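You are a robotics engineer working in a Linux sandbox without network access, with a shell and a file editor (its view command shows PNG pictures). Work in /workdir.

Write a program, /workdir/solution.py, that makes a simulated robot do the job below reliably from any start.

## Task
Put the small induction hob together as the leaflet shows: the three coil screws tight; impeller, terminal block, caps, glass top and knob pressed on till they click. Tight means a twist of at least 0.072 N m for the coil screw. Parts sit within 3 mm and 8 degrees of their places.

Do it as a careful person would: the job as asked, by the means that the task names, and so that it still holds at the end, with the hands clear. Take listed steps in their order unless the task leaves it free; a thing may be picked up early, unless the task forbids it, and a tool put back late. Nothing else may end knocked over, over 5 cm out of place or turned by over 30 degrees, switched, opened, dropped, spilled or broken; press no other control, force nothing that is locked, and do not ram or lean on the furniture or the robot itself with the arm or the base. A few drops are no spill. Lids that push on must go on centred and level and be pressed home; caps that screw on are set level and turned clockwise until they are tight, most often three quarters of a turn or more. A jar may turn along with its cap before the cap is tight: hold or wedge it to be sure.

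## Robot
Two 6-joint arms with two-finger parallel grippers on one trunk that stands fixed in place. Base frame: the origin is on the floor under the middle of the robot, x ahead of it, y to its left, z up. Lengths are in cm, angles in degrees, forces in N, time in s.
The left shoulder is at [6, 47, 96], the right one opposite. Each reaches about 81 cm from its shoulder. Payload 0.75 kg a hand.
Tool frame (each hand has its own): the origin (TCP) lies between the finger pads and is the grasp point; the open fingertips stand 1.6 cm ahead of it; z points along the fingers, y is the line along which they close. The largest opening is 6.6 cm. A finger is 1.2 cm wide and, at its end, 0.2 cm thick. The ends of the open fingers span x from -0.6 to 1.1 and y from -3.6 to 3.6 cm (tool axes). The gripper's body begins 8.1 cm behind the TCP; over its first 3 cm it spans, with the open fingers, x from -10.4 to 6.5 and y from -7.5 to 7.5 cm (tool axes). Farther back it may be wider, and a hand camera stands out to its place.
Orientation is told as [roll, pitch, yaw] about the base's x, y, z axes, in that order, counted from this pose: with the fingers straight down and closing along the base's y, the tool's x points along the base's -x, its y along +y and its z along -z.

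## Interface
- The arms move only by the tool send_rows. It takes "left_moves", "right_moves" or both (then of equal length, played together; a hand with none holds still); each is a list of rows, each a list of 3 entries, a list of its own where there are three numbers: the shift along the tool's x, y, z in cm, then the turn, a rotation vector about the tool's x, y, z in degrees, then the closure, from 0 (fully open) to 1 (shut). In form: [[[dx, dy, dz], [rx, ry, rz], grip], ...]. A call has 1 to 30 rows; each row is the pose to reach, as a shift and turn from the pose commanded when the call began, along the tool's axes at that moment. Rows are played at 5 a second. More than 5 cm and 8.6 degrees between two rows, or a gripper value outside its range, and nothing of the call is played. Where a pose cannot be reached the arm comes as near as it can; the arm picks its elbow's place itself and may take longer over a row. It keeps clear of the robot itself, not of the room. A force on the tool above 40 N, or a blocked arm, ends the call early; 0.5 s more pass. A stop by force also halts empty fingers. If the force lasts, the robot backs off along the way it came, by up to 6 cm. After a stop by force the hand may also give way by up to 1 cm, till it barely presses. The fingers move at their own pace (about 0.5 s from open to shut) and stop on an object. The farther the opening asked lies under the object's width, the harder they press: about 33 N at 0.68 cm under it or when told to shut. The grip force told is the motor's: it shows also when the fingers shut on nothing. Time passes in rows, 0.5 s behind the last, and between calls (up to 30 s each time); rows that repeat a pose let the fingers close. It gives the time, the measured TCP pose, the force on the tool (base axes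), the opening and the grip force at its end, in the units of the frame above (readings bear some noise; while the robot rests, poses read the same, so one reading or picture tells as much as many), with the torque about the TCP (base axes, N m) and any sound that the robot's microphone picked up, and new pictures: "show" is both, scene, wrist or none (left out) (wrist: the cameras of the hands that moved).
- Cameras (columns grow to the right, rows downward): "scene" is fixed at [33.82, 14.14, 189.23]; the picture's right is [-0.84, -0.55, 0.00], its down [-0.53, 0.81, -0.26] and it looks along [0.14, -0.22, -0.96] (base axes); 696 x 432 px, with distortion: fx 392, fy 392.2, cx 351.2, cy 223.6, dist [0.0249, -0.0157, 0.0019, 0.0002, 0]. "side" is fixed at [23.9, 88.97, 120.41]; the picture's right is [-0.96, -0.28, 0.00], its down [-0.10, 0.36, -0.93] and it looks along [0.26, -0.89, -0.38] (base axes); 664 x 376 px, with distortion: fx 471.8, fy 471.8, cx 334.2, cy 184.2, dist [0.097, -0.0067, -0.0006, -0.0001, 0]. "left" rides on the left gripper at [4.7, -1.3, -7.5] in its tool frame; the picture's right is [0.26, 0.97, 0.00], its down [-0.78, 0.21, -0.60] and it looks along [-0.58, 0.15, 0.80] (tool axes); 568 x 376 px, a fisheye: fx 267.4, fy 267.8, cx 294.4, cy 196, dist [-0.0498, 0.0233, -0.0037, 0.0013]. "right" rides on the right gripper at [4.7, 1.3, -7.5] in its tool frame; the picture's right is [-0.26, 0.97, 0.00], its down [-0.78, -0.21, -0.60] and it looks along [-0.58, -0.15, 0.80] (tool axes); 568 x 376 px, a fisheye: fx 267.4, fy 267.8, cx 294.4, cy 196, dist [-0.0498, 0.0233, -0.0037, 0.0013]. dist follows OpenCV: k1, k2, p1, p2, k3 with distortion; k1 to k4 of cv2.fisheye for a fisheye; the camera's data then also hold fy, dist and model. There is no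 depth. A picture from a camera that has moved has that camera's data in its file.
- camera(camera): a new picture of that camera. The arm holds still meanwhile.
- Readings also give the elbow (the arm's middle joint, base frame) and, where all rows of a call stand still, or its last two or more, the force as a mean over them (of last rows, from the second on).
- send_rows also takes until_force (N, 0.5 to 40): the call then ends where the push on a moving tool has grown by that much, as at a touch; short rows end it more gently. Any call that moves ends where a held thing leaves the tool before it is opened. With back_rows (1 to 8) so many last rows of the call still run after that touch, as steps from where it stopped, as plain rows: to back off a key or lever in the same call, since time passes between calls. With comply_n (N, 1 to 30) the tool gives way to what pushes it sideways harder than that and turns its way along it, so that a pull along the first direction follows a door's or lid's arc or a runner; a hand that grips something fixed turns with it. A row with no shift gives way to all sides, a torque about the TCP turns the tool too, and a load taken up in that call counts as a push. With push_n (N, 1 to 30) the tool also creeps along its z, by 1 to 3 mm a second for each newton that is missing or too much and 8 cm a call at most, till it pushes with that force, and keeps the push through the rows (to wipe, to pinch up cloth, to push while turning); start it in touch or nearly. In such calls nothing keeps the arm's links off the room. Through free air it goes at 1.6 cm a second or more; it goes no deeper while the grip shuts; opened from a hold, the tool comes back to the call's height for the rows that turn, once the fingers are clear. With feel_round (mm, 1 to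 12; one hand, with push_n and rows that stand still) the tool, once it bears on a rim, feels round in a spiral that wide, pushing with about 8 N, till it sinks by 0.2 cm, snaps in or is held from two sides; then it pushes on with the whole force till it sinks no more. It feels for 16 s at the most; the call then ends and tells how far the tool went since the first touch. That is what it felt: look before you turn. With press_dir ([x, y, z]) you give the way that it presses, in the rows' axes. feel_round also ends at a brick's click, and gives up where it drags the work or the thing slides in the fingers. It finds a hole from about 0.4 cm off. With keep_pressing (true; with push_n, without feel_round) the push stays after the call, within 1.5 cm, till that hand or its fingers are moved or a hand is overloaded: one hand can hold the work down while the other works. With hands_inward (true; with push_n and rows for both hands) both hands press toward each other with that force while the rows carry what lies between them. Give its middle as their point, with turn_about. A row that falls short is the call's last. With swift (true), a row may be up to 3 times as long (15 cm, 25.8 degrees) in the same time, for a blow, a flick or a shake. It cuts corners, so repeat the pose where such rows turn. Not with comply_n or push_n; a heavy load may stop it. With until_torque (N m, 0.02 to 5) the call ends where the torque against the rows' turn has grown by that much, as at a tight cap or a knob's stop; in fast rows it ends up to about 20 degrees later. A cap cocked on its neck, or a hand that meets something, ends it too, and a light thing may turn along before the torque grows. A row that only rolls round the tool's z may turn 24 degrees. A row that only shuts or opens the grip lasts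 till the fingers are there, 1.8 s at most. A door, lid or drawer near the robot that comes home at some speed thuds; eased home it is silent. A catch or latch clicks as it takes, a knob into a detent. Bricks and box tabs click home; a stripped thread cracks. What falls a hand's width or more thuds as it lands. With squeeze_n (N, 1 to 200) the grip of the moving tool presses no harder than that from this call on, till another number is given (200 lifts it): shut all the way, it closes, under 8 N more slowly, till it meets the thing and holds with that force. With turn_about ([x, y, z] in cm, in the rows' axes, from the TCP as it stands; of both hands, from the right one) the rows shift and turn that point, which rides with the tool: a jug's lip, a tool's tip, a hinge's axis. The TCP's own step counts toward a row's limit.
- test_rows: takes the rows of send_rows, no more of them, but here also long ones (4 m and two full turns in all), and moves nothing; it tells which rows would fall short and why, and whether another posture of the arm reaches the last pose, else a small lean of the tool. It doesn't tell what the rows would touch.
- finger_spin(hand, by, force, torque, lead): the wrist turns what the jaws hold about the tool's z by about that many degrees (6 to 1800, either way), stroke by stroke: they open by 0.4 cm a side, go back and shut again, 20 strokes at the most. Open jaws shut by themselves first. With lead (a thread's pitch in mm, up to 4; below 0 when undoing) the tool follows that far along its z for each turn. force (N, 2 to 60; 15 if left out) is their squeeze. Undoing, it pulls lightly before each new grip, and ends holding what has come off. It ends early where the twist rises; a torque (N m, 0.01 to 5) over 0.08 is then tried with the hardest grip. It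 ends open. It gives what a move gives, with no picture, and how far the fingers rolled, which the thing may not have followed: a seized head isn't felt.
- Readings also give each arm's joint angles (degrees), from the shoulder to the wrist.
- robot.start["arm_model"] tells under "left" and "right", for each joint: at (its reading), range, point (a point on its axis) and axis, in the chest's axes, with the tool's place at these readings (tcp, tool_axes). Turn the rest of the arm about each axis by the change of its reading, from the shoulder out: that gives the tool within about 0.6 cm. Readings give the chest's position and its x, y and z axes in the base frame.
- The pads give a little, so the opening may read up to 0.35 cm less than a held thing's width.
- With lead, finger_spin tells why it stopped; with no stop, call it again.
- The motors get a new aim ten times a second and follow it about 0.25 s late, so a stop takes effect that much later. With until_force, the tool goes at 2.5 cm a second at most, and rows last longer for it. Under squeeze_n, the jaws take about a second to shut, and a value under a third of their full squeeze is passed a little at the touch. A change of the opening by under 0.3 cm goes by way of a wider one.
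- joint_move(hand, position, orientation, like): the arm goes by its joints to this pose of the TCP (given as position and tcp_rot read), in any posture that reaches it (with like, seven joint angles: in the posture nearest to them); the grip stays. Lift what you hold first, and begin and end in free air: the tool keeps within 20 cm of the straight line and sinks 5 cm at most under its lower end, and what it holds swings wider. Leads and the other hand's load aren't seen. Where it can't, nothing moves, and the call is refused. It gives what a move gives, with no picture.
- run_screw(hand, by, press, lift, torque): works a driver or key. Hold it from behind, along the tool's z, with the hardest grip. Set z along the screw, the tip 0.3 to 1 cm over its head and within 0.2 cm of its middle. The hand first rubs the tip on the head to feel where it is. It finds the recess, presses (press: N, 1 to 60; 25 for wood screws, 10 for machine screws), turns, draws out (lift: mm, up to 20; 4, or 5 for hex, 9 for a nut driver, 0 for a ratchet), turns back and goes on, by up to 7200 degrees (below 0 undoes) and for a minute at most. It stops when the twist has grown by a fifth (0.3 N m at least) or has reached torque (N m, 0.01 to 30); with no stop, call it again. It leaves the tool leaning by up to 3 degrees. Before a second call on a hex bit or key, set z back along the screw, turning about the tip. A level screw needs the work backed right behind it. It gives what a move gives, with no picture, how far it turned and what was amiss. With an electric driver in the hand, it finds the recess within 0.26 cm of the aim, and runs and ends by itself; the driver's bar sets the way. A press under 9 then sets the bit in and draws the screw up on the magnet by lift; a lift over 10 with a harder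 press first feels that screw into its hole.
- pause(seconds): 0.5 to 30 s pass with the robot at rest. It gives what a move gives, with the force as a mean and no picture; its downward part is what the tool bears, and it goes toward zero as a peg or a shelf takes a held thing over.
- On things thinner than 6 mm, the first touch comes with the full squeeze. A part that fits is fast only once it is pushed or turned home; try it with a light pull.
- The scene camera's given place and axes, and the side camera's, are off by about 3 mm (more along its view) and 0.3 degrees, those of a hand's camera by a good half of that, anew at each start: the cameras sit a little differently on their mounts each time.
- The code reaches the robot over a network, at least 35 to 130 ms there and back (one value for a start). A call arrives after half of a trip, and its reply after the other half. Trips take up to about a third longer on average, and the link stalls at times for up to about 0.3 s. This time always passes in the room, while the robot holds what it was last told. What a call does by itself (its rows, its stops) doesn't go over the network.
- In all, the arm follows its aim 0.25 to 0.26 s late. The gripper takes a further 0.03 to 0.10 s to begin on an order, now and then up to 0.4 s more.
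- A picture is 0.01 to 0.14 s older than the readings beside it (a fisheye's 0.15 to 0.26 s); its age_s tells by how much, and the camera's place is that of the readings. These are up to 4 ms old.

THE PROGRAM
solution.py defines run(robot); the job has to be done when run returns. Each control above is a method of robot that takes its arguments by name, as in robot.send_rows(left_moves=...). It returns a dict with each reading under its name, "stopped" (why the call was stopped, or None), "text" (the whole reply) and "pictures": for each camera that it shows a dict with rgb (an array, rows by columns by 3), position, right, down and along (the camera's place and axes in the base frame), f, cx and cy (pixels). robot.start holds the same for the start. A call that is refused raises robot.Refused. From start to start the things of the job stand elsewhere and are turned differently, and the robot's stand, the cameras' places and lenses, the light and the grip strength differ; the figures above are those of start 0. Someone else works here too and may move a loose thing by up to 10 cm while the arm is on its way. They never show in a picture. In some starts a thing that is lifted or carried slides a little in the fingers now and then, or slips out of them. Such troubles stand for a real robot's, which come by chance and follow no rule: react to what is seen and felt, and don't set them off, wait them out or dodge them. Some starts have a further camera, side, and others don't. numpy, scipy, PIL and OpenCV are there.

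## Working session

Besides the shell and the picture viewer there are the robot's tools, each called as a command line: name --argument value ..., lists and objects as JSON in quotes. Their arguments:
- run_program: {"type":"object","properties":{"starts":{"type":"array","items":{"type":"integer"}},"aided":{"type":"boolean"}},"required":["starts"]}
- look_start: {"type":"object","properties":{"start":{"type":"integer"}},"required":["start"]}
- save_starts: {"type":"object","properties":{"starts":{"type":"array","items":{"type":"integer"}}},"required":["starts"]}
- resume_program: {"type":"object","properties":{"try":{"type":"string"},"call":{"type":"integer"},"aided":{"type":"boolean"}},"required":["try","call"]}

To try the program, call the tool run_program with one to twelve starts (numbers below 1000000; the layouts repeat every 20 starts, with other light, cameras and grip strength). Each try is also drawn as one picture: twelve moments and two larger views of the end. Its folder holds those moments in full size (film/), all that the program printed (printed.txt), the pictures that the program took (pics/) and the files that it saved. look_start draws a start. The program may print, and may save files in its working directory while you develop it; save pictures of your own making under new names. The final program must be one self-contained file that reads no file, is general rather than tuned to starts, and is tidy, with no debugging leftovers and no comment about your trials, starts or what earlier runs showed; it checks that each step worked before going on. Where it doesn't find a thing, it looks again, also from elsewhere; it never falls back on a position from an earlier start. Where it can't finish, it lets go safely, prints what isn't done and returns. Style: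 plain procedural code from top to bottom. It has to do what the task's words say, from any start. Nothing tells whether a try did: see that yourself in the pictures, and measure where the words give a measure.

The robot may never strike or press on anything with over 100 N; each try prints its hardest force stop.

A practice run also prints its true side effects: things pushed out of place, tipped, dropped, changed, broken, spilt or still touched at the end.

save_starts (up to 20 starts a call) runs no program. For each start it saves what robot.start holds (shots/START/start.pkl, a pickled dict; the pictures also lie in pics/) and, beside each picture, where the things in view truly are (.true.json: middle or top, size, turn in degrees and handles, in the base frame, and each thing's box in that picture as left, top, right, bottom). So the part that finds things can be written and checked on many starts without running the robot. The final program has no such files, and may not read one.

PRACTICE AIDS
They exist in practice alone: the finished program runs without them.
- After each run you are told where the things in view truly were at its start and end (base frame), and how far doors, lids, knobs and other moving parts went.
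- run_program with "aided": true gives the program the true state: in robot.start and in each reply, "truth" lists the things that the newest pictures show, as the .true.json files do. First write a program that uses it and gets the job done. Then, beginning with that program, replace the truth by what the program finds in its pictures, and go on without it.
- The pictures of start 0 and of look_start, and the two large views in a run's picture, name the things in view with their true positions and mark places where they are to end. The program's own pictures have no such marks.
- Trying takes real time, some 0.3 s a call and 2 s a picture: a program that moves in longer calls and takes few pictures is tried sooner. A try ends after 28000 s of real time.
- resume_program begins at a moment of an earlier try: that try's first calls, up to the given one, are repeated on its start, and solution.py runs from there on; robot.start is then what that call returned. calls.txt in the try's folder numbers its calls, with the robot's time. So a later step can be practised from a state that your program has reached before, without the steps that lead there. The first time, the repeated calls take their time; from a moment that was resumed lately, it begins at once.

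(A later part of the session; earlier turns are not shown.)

```bash
cd /workdir && cat src/c_arm.py src/d_vision.py
```

```text
# ----------------------------------------------------------------------------
# Arms: kinematics, errors of the readings, and moves through the joints' friction
# ----------------------------------------------------------------------------

UPPER_ARM = (5.955, 0.0, 30.0)
FOREARM = 30.0
HAND = 19.97
REACH = 59.6
DOWN = np.diag([-1.0, 1.0, -1.0, 1.0])
FINGERTIP = np.array([0.24, 0.0, 1.58])

# Lead of the command over the reading, for a joint that turns back and one that turns on,
# and its growth as the arm stretches out.
LEAD = np.array([[-0.2, -1.45, -0.85, -0.2, -0.2, -0.3], [0.2, -0.1, 0.1, 0.2, 0.15, 0.3]])
LEAD_GROWTH = np.array([[0, -0.95, -0.35, 0, 0, 0], [0, -0.2, 0.15, 0, 0, 0]])

# N cm per degree that a joint is held back from its command.
STIFFNESS = np.array([140, 420, 460, 55, 100, 30])

# Waist and elbow answer small commands worst.
STICKY = [0, 2]

arms = {}

# catches: how many have been heard to snap in and not to pop out again.
link = SimpleNamespace(robot=None, time=0.0, catches=0)


class Setback(Exception):
    """A step did not come off."""


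def forward(arm, q):
    elbow = shift(*arm.shoulder) @ turn(z=q[0]) @ turn(y=q[1]) @ shift(*UPPER_ARM) @ turn(y=q[2])
    return elbow @ shift(z=FOREARM) @ turn(z=q[3]) @ turn(y=q[4]) @ turn(z=q[5]) @ shift(z=HAND)


def wrist_of(arm, pose):
    """The wrist's place at true poses of the tool, counted from the shoulder."""
    return pose[..., :3, 3] - HAND * pose[..., :3, 2] - arm.shoulder - arm.errors[6:9]


def joints_for(arm, pose):
    wrist, upper = pose[:3, 3] - HAND * pose[:3, 2] - arm.shoulder, norm(UPPER_ARM)
    crank = bearing(UPPER_ARM[::-2])
    cosine = (wrist @ wrist - upper ** 2 - FOREARM ** 2) / (2 * upper * FOREARM)
    bend = np.degrees(np.arccos(np.clip(cosine, -1, 1)))
    waist = bearing(wrist)
    pitch = bearing((wrist[2], norm(wrist[:2]))) - bearing(polar(FOREARM, bend) + (upper, 0))
    hand = (turn(z=waist) @ turn(y=pitch + bend)).T @ pose
    return np.array([waist, pitch - crank, bend + crank, bearing(hand[:, 2]), tilt_of(hand),
                     bearing((-hand[2, 0], hand[2, 1]))])


def true_pose(arm, q):
    """Where the tool truly is at these joint readings."""
    return shift(*arm.errors[6:9]) @ forward(arm, q + arm.errors[:6])


def reading_for(arm, pose):
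    """The joint readings at which the tool truly has this pose."""
    return joints_for(arm, shift(*-arm.errors[6:9]) @ pose) - arm.errors[:6]


def within_reach(arm, pose):
    """The pose, drawn toward the shoulder as far as it has to be."""
    wrist = wrist_of(arm, pose)
    excess = norm(wrist[:2]) - np.sqrt(REACH ** 2 - wrist[2] ** 2)
    return shift(*polar(-max(excess, 0), bearing(wrist))) @ pose


def tip_of(pose):
    return pose[..., :3, :3] @ FINGERTIP + pose[..., :3, 3]


def pose_read(reply, hand):
    pose = shift(*reply[hand + "_position"])
    pose[:3, :3] = Rotation.from_euler("xyz", reply[hand + "_tcp_rot"], degrees=True).as_matrix()
    return pose @ DOWN


def take_readings(reply):
    link.time = reply["time"]
    link.catches += reply["text"].count("snap") - reply["text"].count(" pop")
    for hand, arm in arms.items():
        arm.q = joints_for(arm, pose_read(reply, hand))
        arm.pose = true_pose(arm, arm.q)
        arm.gap = reply[hand + "_finger_gap"]
        arm.grip_force = reply[hand + "_gripper_force"]
        arm.force = np.array(reply.get(hand + "_mean force", reply[hand + "_ft_force"]))


def connect(robot):
    link.robot = robot
    for hand in ("left", "right"):
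        shoulder = np.round(robot.start["chest position"], 1) + robot.start["arm_model"][hand]["point"][1]
        arms[hand] = SimpleNamespace(name=hand, shoulder=shoulder, errors=np.zeros(15), grip=0.0, load=np.zeros(3),
                                     command=None, held=None, lead_fix=np.zeros((2, 6)),
                                     mount=inv(pose_read(robot.start, hand)) @ given_pose(robot.start["pictures"][hand]))
    take_readings(robot.start)


def lead_to(arm, q):
    """The joint command that brings the arm to these readings against its friction and its load."""
    arm.edge = np.clip(arm.edge + (q - arm.aim) / 0.06, 0, 1)
    arm.aim = q
    stretch = (norm(wrist_of(arm, forward(arm, q))[:2]) - 35) / 20
    back, on = LEAD + stretch * LEAD_GROWTH + arm.lead_fix
    command = q + back + (on - back) * arm.edge
    if arm.load.any():
        levers = np.degrees([tip_of(forward(arm, q + step)) - tip_of(forward(arm, q)) for step in np.eye(6)])
        command += levers @ arm.load / STIFFNESS
    return command


def regain(arm):
    """Make the commanded pose known again, as it is not at first and after a stop."""
    if arm.command is None:
        arm.aim, arm.edge = arm.q, np.full(6, 0.5)
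        command = forward(arm, lead_to(arm, arm.q))
        angles = Rotation.from_matrix((command @ DOWN)[:3, :3]).as_euler("xyz", degrees=True)
        take_readings(link.robot.joint_move(hand=arm.name, position=command[:3, 3].tolist(), orientation=angles.tolist()))
        arm.command = command


def aimed(arm):
    """The true pose that the arm was last sent to."""
    regain(arm)
    return true_pose(arm, arm.aim)


def row_of(arm, step):
    return [step[:3].round(3).tolist(), step[3:].round(3).tolist(), arm.grip]


def follow(paths, **options):
    """Play lists of true poses, about one row each, with one hand or both; gives the last reply."""
    moving = [arms[hand] for hand in paths]
    for arm in moving:
        regain(arm)
    rows = [[arm.command for arm in moving]]
    for poses in zip(*paths.values()):
        last = rows[-1]
        steps = np.array([six_of(inv(start) @ forward(arm, lead_to(arm, reading_for(arm, pose))))
                          for arm, start, pose in zip(moving, last, poses)])
        count = int((norm(steps.reshape(-1, 2, 3), axis=2) / (4.7, 8.3)).max()) + 1
        rows += [[start @ nudge(step * (i + 1) / count) for start, step in zip(last, steps)] for i in range(count)]
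    for chunk in np.array_split(rows[1:], np.ceil((len(rows) - 1) / 24)):
        moves = {}
        for arm, poses in zip(moving, chunk.swapaxes(0, 1)):
            steps = [six_of(inv(arm.command) @ pose).round(2) for pose in poses]
            moves[arm.name + "_moves"] = [row_of(arm, step) for step in steps]
            arm.command = arm.command @ nudge(steps[-1])
        reply = link.robot.send_rows(**moves, **options)
        take_readings(reply)
        if reply["stopped"] or "out of reach" in reply["text"]:
            for arm in moving:
                arm.command, arm.load = None, np.zeros(3)
            raise Setback(reply["stopped"] or "out of reach")
    return reply


def easing(length):
    """Shares of a way that is so many full rows long, with ever shorter rows at its end."""
    left, step = [0.0], 0.08
    while left[-1] + 1.2 * step < length:
        left.append(left[-1] + step)
        step = min(2.3 * step, 1)
    return 1 - np.array(left[::-1]) / max(length, 1e-6)


def way_between(arm, start, goal, step):
    """Poses along which the wrist goes straight in plan, the tool climbs evenly and its roll stays clear of the stops."""
    ends = []
    for end in (start, goal):
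        heading = bearing(wrist_of(arm, end))
        lean = polar(tilt_of(end @ DOWN), bearing(end[:, 2]) - 90)
        yaw = yaw_of(turn(*-lean) @ end @ DOWN)
        ends.append(np.r_[carry(end, (0, 0, -HAND))[:2], end[2, 3], lean, heading + wrap(yaw - heading)])
    change = ends[1] - ends[0]
    poses = []
    for share in easing(max(norm((goal - start)[:3, 3]) / step, norm(change[3:]) / 7.5)):
        x, y, z, *lean, yaw = ends[0] + share * change
        pose = shift(x, y) @ turn(*lean) @ turn(z=yaw) @ DOWN @ shift(z=HAND)
        poses.append(within_reach(arm, shift(z=z - pose[2, 3]) @ pose))
    return poses


def go(arm, pose, step=3.0):
    follow({arm.name: way_between(arm, aimed(arm), pose, step)})


def go_through(stops, step=3.0):
    """Take one hand or both, in step, through equally many poses."""
    paths = {hand: [aimed(arms[hand])] for hand in stops}
    for goals in zip(*stops.values()):
        ways = [way_between(arms[hand], paths[hand][-1], goal, step) for hand, goal in zip(stops, goals)]
        count = max(map(len, ways))
        for hand, way in zip(stops, ways):
            paths[hand] += way + way[-1:] * (count - len(way))
    follow({hand: path[1:] for hand, path in paths.items()})


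def stay(arm, rows=1, **options):
    return follow({arm.name: [aimed(arm)] * rows}, **options)


def roll(arm, by, step=22.5, about=(0, 0, 0), sway=0.0, **options):
    """Roll the hand clockwise about the line from its wrist to a point in its frame, toward which it sways by
    a distance meanwhile; gives whether the torque stopped it."""
    regain(arm)
    axis = np.add(about, (0, 0, HAND))
    steps = [shift(z=-HAND) @ turn(*share * by * axis / norm(axis)) @ turn(y=np.degrees(share * sway / axis[2])) @ shift(z=HAND)
             for share in np.linspace(0, 1, int(abs(by) / step) + 2)[1:]]
    reply = link.robot.send_rows(**{arm.name + "_moves": [row_of(arm, six_of(step)) for step in steps]}, **options)
    take_readings(reply)
    arm.aim, arm.command = arm.q, None if reply["stopped"] else arm.command @ steps[-1]
    if reply["stopped"] and "torque grew" not in reply["stopped"]:
        raise Setback(reply["stopped"])
    return bool(reply["stopped"])


def working_point(arm, pose):
    """The foot of what the hand holds, or else its fingertips, at this pose of the tool."""
    return tip_of(pose) if arm.held is None else (pose @ arm.held)[:3, 3]


def miss(arm, pose):
    """How far the working point is from where this pose has it."""
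    return working_point(arm, arm.pose) - working_point(arm, pose)


def learn_lead(arm):
    """After a move through free air: correct the lead by what the joints that were to turn fell short."""
    short = np.clip(arm.aim - arm.q, -0.8, 0.8) * (abs(arm.edge - 0.5) > 0.05)
    arm.lead_fix = np.clip(0.97 * arm.lead_fix + short * (0.15 + 0.27 * np.array([1 - arm.edge, arm.edge])), -1.5, 1.5)
    arm.aim = arm.q


def creep(arm, pose):
    """Make a short move in which the hand tilts a little about its working point, so that the sticky joints can rest."""
    pivot = shift(*working_point(arm, pose))

    def tilted(angles):
        return pivot @ turn(*angles) @ inv(pivot) @ pose

    angles = least_squares(lambda angles: (reading_for(arm, tilted(angles)) - arm.aim)[STICKY], (0, 0)).x
    arm.edge[STICKY] = 0.5
    follow({arm.name: [tilted(angles.clip(-2, 2))]})


def home_in(arm, pose, heights):
    """Come down through free air to these heights over a pose, correcting on the way."""
    for height in heights:
        learn_lead(arm)
        creep(arm, shift(z=height) @ pose)
    for tolerance in (0.08, 0.1, 0.12):
        if arm.force[2] < 6 and norm(miss(arm, shift(z=heights[-1]) @ pose) * (1, 1, 0.2 if heights[-1] else 0.6)) > tolerance:
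            learn_lead(arm)
            creep(arm, shift(z=heights[-1]) @ pose)


def lower(arm, pose):
    """Go down through a pose in short steps till something bears the hand; gives how far above the pose that is."""
    height, push, free = miss(arm, pose)[2], 0.0, max(arm.force[2], 2)
    while push < 4 and height > -1.4:
        arm.aim, arm.load = arm.q, np.array([0, 0, -push])
        creep(arm, shift(z=height - 0.25) @ pose)
        before, height = height, miss(arm, pose)[2]
        push = max(push + 8 * (0.2 - before + height), -0.5)
        if arm.force[2] > free + 3.5 and before - height < 0.15:
            break
    arm.aim, arm.load = arm.q, np.zeros(3)
    note("lowered", push, miss(arm, pose), arm.force)
    return height


def relax(hands):
    """Leave the joints to their friction where they are, so that the hands neither push nor rise."""
    for arm in hands:
        arm.aim, arm.edge, arm.load = arm.q, np.full(6, 0.5), np.array([0, 0, -1.8])
    follow({arm.name: [aimed(arm)] for arm in hands})


def closure(gap):
    return float(np.clip(1 - gap / 6.58, 0, 1))


def set_gap(hands, gap, force=200):
    for arm in hands:
        arm.grip = closure(gap)
    follow({arm.name: [aimed(arm)] * 2 for arm in hands}, squeeze_n=force)


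def hand_at(tip, yaw, lean=0.0):
    """Tool pose with the fingertips at a point, its camera facing along yaw, leaning that way."""
    return shift(*tip) @ turn(z=yaw) @ turn(y=-lean) @ DOWN @ shift(*-FINGERTIP)


# ----------------------------------------------------------------------------
# Pictures: cameras, edges, and fitting shapes to them
# ----------------------------------------------------------------------------

# Sections of a finger in the tool's frame: z, least and most x, least and most y beyond the opening.
FINGER = np.array([[1.58, -0.36, 0.83, 0, 0.28], [-3.0, -2.05, 1.87, 0.4, 2.15], [-3.6, -2.3, 2.0, 0.5, 2.6],
                   [-4.5, -2.65, 2.7, 0.55, 2.7], [-5.3, -2.9, 2.7, 0.55, 2.7], [-6.0, -3.0, 2.0, 0.55, 2.7]])

# How far each error of an arm may lie off: its joints, its stand, the camera's place and turn.
ERROR_SPREAD = np.array([0.7, 0.6, 0.5, 2.3, 1.7, 2.6, 0.5, 0.3, 0.25] + [0.17] * 3 + [0.2] * 3)

# How far a thing that stands on the board may lie off: shift and turn.
FLAT = np.array([0.3, 0.3, 0.02, 0.01, 0.01, 3])


def finger_sections(gap, heights):
    """Corner points of both fingers, by side, height and corner."""
    bounds = [np.interp(-heights, -FINGER[:, 0], column) for column in FINGER.T[1:]]
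    corners = np.array([[x, gap / 2 + y, heights] for x in bounds[:2] for y in bounds[2:]]).transpose(2, 0, 1)
    return np.array([corners, corners * (1, -1, 1)])


def given_pose(picture):
    pose = shift(*picture["position"])
    pose[:3, :3] = Rotation.from_matrix(np.transpose([picture[key] for key in ("right", "down", "along")])).as_matrix()
    return pose


def place_view(view):
    """Set a hand camera's pose by its arm's readings and errors."""
    errors = view.arm.errors
    view.tool.pose = true_pose(view.arm, view.q)
    view.pose = view.tool.pose @ shift(*errors[9:12]) @ view.arm.mount @ turn(*errors[12:])


def project(view, points):
    lens, k = view.lens, view.lens["dist"]
    x, y, z = np.moveaxis(carry(inv(view.pose), points), -1, 0)
    if lens["model"] == "fisheye":
        radius = np.hypot(x, y) + 1e-9
        angle = np.arctan2(radius, z)
        scale = angle * np.polyval([*k[::-1], 1], angle * angle) / radius
        u, v = x * scale, y * scale
    else:
        x, y = x / z, y / z
        square = x * x + y * y
        scale = np.polyval([k[4], k[1], k[0], 1], np.minimum(square, 2))
        u = x * scale + 2 * k[2] * x * y + k[3] * (square + 2 * x * x)
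        v = y * scale + 2 * k[3] * x * y + k[2] * (square + 2 * y * y)
    return np.stack([lens["f"] * u + lens["cx"], lens["fy"] * v + lens["cy"]], -1)


def sample(image, pixels, method=cv2.INTER_LINEAR):
    return cv2.remap(image, pixels.astype(np.float32), None, method)


def mask_view(view):
    """Mark the pixels that show neither the picture's rim nor the fingers."""
    rows, columns = np.indices(view.image.shape[:2])
    free = np.ones(rows.shape, np.uint8)
    if view.arm:
        free[np.hypot(columns - view.lens["cx"], rows - view.lens["cy"]) > 1.02 * view.lens["f"]] = 0
        for finger in project(view, carry(view.tool.pose, finger_sections(view.gap + 0.2, np.linspace(1.8, -8, 21)))):
            for pair in zip(finger, finger[1:]):
                cv2.fillConvexPoly(free, cv2.convexHull(np.vstack(pair).round().astype(np.int32)), 0)
    view.free = cv2.erode(free, np.ones((5, 5)), borderValue=0).astype(np.float32)


def view_of(picture, arm=None):
    image = cv2.GaussianBlur(np.asarray(picture["rgb"], np.float32) / 128, (0, 0), 0.6)
    view = SimpleNamespace(lens=picture, image=image, arm=arm, pose=given_pose(picture))
    if arm:
        view.q, view.gap, view.tool = arm.q, arm.gap, SimpleNamespace()
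        place_view(view)
    mask_view(view)
    return view


def slopes_of(view):
    return cv2.Scharr(view.image, -1, 1, 0, scale=1 / 32), cv2.Scharr(view.image, -1, 0, 1, scale=1 / 32)


def ridges_of(view):
    """The picture's edges: their doubled direction, as two numbers whose size is about 1 on a clear edge."""
    a, b = slopes_of(view)
    ridges = [layer @ np.ones(3, np.float32) for layer in (a * a - b * b, 2 * a * b)]
    weight = view.free / (cv2.dilate(cv2.magnitude(*ridges), np.ones((3, 3))) + 0.025 ** 2)
    return cv2.merge([layer * weight for layer in ridges])


def look(arm=None):
    """A new picture from a hand's camera or, with no arm, from the scene camera."""
    if arm:
        return view_of(stay(arm, show="wrist")["pictures"][arm.name], arm)
    return view_of(link.robot.camera(camera="scene")["pictures"]["scene"])


def sighting(view, thing, others=()):
    """A view, a thing, and those of its edges that the view should show."""
    eye = carry(inv(thing.pose), view.pose[:3, 3])
    edges = edges_of(thing.shape, eye)
    edges = edges[sample(view.free, project(view, carry(thing.pose, edges[None, :, :3])))[0] > 0.9]
    edges = edges[~hidden_by(thing.shape, edges[:, :3], eye, -0.03)]
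    for other in others:
        if other is not thing:
            to_other = inv(other.pose) @ thing.pose
            edges = edges[~hidden_by(other.shape, carry(to_other, edges[:, :3]), carry(to_other, eye), -0.03)]
    return view, thing, edges


def finger_sighting(view):
    """The edges of the open fingers, which tell how the camera sits on the hand."""
    edges = []
    for side in (1, -1):
        inner = view.gap / 2 + 0.105
        for start, end, count in (((0.76, inner + 0.03, 1.87), (1.825, inner + 1.86, -3.03), 25),
                                  ((-0.29, inner, 1.87), (-1.205, inner, -3.03), 25),
                                  ((-0.1, inner, 1.87), (0.76, inner, 1.87), 7)):
            start, end = np.array([start, end]) * (1, side, 1)
            edges += [[*(start + share * (end - start)), *(end - start) / count] for share in np.linspace(0.04, 0.8, count)]
    return view, view.tool, np.array(edges)


def edge_motion(view, thing, edges):
    """For each edge point: its pixel, how that moves per nudge of the thing, the way across the edge, and a weight."""
    points = edges[:, None, :3]
    pixels = project(view, carry(thing.pose, points + 1e-3 * np.eye(4, 3)))
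    per_shift = (pixels[:, :3] - pixels[:, 3:]) * 1e3
    along = np.einsum("nij,ni->nj", per_shift, edges[:, 3:])
    length = norm(along, axis=1) + 1e-9
    per_turn = np.radians(np.cross(points, per_shift.swapaxes(1, 2))).swapaxes(1, 2)
    return pixels[:, 3], np.hstack([per_shift, per_turn]), along[:, ::-1] * (1, -1) / length[:, None], np.minimum(length / 4, 1)


def edge_offsets(view, thing, edges, width):
    """For each edge point: pixels moved per nudge of the thing, pixels to the picture's edge, support, weight."""
    pixels, per_nudge, across, weight = edge_motion(view, thing, edges)
    steps = np.arange(-round(2.5 * width + 1), round(2.5 * width + 1) + 0.1, 0.5)
    line = pixels[:, None] + steps[:, None] * across[:, None]
    by_column, by_row = (sample(slope, line, cv2.INTER_CUBIC) for slope in slopes_of(view))
    a, b = across.T[:, :, None, None]
    strength = ((by_column * a + by_row * b) ** 2).sum(-1)
    clean = np.maximum(strength - 3 * ((by_row * a - by_column * b) ** 2).sum(-1), 0)
    if thing is not getattr(view, "tool", None):
        clean *= sample(view.free, line)
    before, here, after, clean = strength[:, :-2], strength[:, 1:-1], strength[:, 2:], clean[:, 1:-1]
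    peak = (here > before) & (here >= after)
    place = steps[1:-1] + peak * 0.25 * (before - after) / np.minimum(before + after - 2 * here, -1e-12)
    share = peak * clean / (clean + 0.025 ** 2) * np.exp(-0.5 * (place / width) ** 2)
    support = np.minimum(share.sum(1), 1)
    share *= np.sqrt(clean)
    offset = (share * place).sum(1) / (share.sum(1) + 1e-12)
    return np.einsum("nij,nj->ni", per_nudge, across), offset, support, weight


def support_of(sightings):
    """The share of the expected edges that the pictures do show."""
    found = expected = 0.0
    for view, thing, edges in sightings:
        if len(edges):
            _, _, support, weight = edge_offsets(view, thing, edges, 1.2)
            found, expected = found + support @ weight, expected + weight.sum()
    return found / (expected + 1)


def rough_guess(sightings, nudges, stiffness):
    """The numbers that lay the edges best onto the pictures, by random trials that close in on the best ones."""
    terms, normal, total = [], 0.0, 1e-9
    for entry, per_number in zip(sightings, nudges.swapaxes(0, 1)):
        pixels, per_nudge, across, weight = edge_motion(*entry)
        kept = np.diff(np.cumsum(weight).astype(int), prepend=-1) > 0
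        motion = np.einsum("ki,nij->knj", per_number, per_nudge[kept]).reshape(len(stiffness), -1)
        terms.append((ridges_of(entry[0]), pixels[kept], motion, polar(1, 2 * bearing(across[kept].T)).T.ravel()))
        normal, total = normal + motion @ motion.T, total + kept.sum()
    chance = np.random.default_rng(0)
    best = np.zeros((20, len(stiffness)))
    for blur in (1e3, 3, 2, 1.2, 0.7):
        scatter = chance.multivariate_normal(0 * stiffness, inv(np.diag(stiffness) / 2 + normal / total / blur ** 2), (60, 20))
        guesses = np.vstack([best[:1], *(best + scatter)])
        merit = -0.5 * guesses ** 2 @ stiffness
        for ridges, pixels, motion, ways in terms:
            found = sample(ridges, pixels + (guesses @ motion).reshape(len(guesses), -1, 2))
            merit += found.reshape(len(guesses), -1) @ ways
        best = guesses[np.argsort(-merit)[:20]]
    return best[0]


def adjust(sightings, arrange, spread, widths=(1.5, 1.2, 1, 1), start=None):
    """Find the numbers, each near zero by its spread, for which arrange() lays the edges onto the pictures."""
    sightings = [entry for entry in sightings if len(entry[2])]
    stiffness = np.asarray(spread, float) ** -2
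    numbers = 0 * stiffness if start is None else start
    trials = []
    for change in 1e-4 * np.eye(len(numbers) + 1, len(numbers)):
        arrange(numbers + change)
        trials.append([inv(view.pose) @ thing.pose for view, thing, _ in sightings])
    trials = np.reshape(trials, (len(trials), -1, 4, 4))
    nudges = 1e4 * (inv(trials[-1]) @ trials[:-1])[..., [0, 1, 2, 2, 0, 1], [3, 3, 3, 1, 2, 0]]
    nudges[..., 3:] = np.degrees(nudges[..., 3:])
    if start is None:
        numbers = rough_guess(sightings, nudges, stiffness)
        arrange(numbers)
    for width in widths:
        normal, pull = np.diag(stiffness), -numbers * stiffness
        for i, entry in enumerate(sightings):
            per_nudge, offset, support, weight = edge_offsets(*entry, width)
            per_number = per_nudge @ nudges[:, i].T
            weight = weight * support / (support + 0.3) / (0.5 + width) ** 2
            normal += per_number.T @ (per_number * weight[:, None])
            pull += per_number.T @ (offset * weight)
        numbers += np.linalg.solve(normal, pull)
        arrange(numbers)
    return numbers


def refit(thing, views, spread, others=()):
    """Correct a thing's pose by the pictures; gives the support for it."""
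    start = thing.pose

    def arrange(numbers):
        thing.pose = start @ nudge(numbers)

    sightings = [sighting(view, thing, others) for view in views]
    adjust(sightings, arrange, spread)
    return support_of(sightings)


def grid_of(corner, counts, cell):
    """Points of a level grid."""
    return np.dstack([*np.indices(counts), np.zeros(counts)]) * cell + corner


def plan_view(views, grid, z):
    """What the views show at a level: edges (their doubled direction, as two numbers) and colour."""
    points = cv2.resize(grid, None, fx=0.25, fy=0.25) + (0, 0, z)
    fine = np.dstack(np.indices(grid.shape[:2])[::-1]).astype(np.float32) / 4 - 0.375
    total, weights, ones = np.zeros((5, *grid.shape[:2]), np.float32), 1e-3, np.ones(3, np.float32)
    for view in views:
        steepness = (view.pose[2, 3] - z) / norm(points - view.pose[:3, 3], axis=-1)
        pixels, weight = (cv2.remap(layer.astype(np.float32), fine, None, cv2.INTER_LINEAR, borderMode=cv2.BORDER_REPLICATE)
                          for layer in (project(view, points), steepness ** 4))
        weight *= sample(view.free, pixels)
        colour = sample(view.image, pixels)
        smooth = cv2.GaussianBlur(colour, (0, 0), 0.7) / 32
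        a, b = cv2.Scharr(smooth, -1, 0, 1), cv2.Scharr(smooth, -1, 1, 0)
        edge = np.array([(a * a - b * b) @ ones, (2 * a * b) @ ones])
        total[:2] += edge * (weight / (cv2.magnitude(*edge) + 0.08 ** 2))
        total[2:] += weight * cv2.split(colour)
        weights = weights + weight
    return total / weights


def match(shape, views, middle, reach, yaws, cell):
    """Score a level shape by its top edges at every cell within reach of the middle, for each yaw."""
    above = np.array([0.0, 0.0, 1e3])
    edges = edges_of([solid._replace(use=solid.use.replace("s", "")) for solid in shape], above)
    edges = edges[~hidden_by(shape, edges[:, :3], above, -0.03)]
    lengths = np.cumsum(norm(edges[:, 3:], axis=1))
    edges = edges[np.searchsorted(lengths, np.arange(0, lengths[-1], max(cell, lengths[-1] / 250)))]
    rim = int(norm(edges[:, :2], axis=1).max() / cell) + 2
    nx, ny = (np.ones(2) * reach / cell).astype(int)
    half = np.array([nx, ny]) + rim
    grid = grid_of((*(middle[:2] - half * cell), 0), 2 * half + 1, cell)
    levels = (edges[:, 2] / cell).round().astype(int)
    plans = {level: plan_view(views, grid, middle[2] + level * cell) for level in set(levels)}
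    scores = np.zeros((len(yaws), 2 * nx + 1, 2 * ny + 1), np.float32)
    for score, yaw in zip(scores, yaws):
        corners = (carry(turn(z=yaw), edges[:, :3])[:, :2] / cell).round().astype(int) + rim
        for (i, j), level, (a, b) in zip(corners, levels, polar(-1, 2 * (bearing(edges[:, 3:].T) + yaw)).T.tolist()):
            window = plans[level][:, i:i + 2 * nx + 1, j:j + 2 * ny + 1]
            score += a * window[0] + b * window[1]
    return scores / len(edges), grid[rim:-rim, rim:-rim] + (0, 0, middle[2])


def best_match(shape, views, middle, reach, yaws, cell):
    scores, places = match(shape, views, middle, reach, yaws, cell)
    k, i, j = np.unravel_index(scores.argmax(), scores.shape)
    return scores[k, i, j], shift(*places[i, j]) @ turn(z=yaws[k])
```

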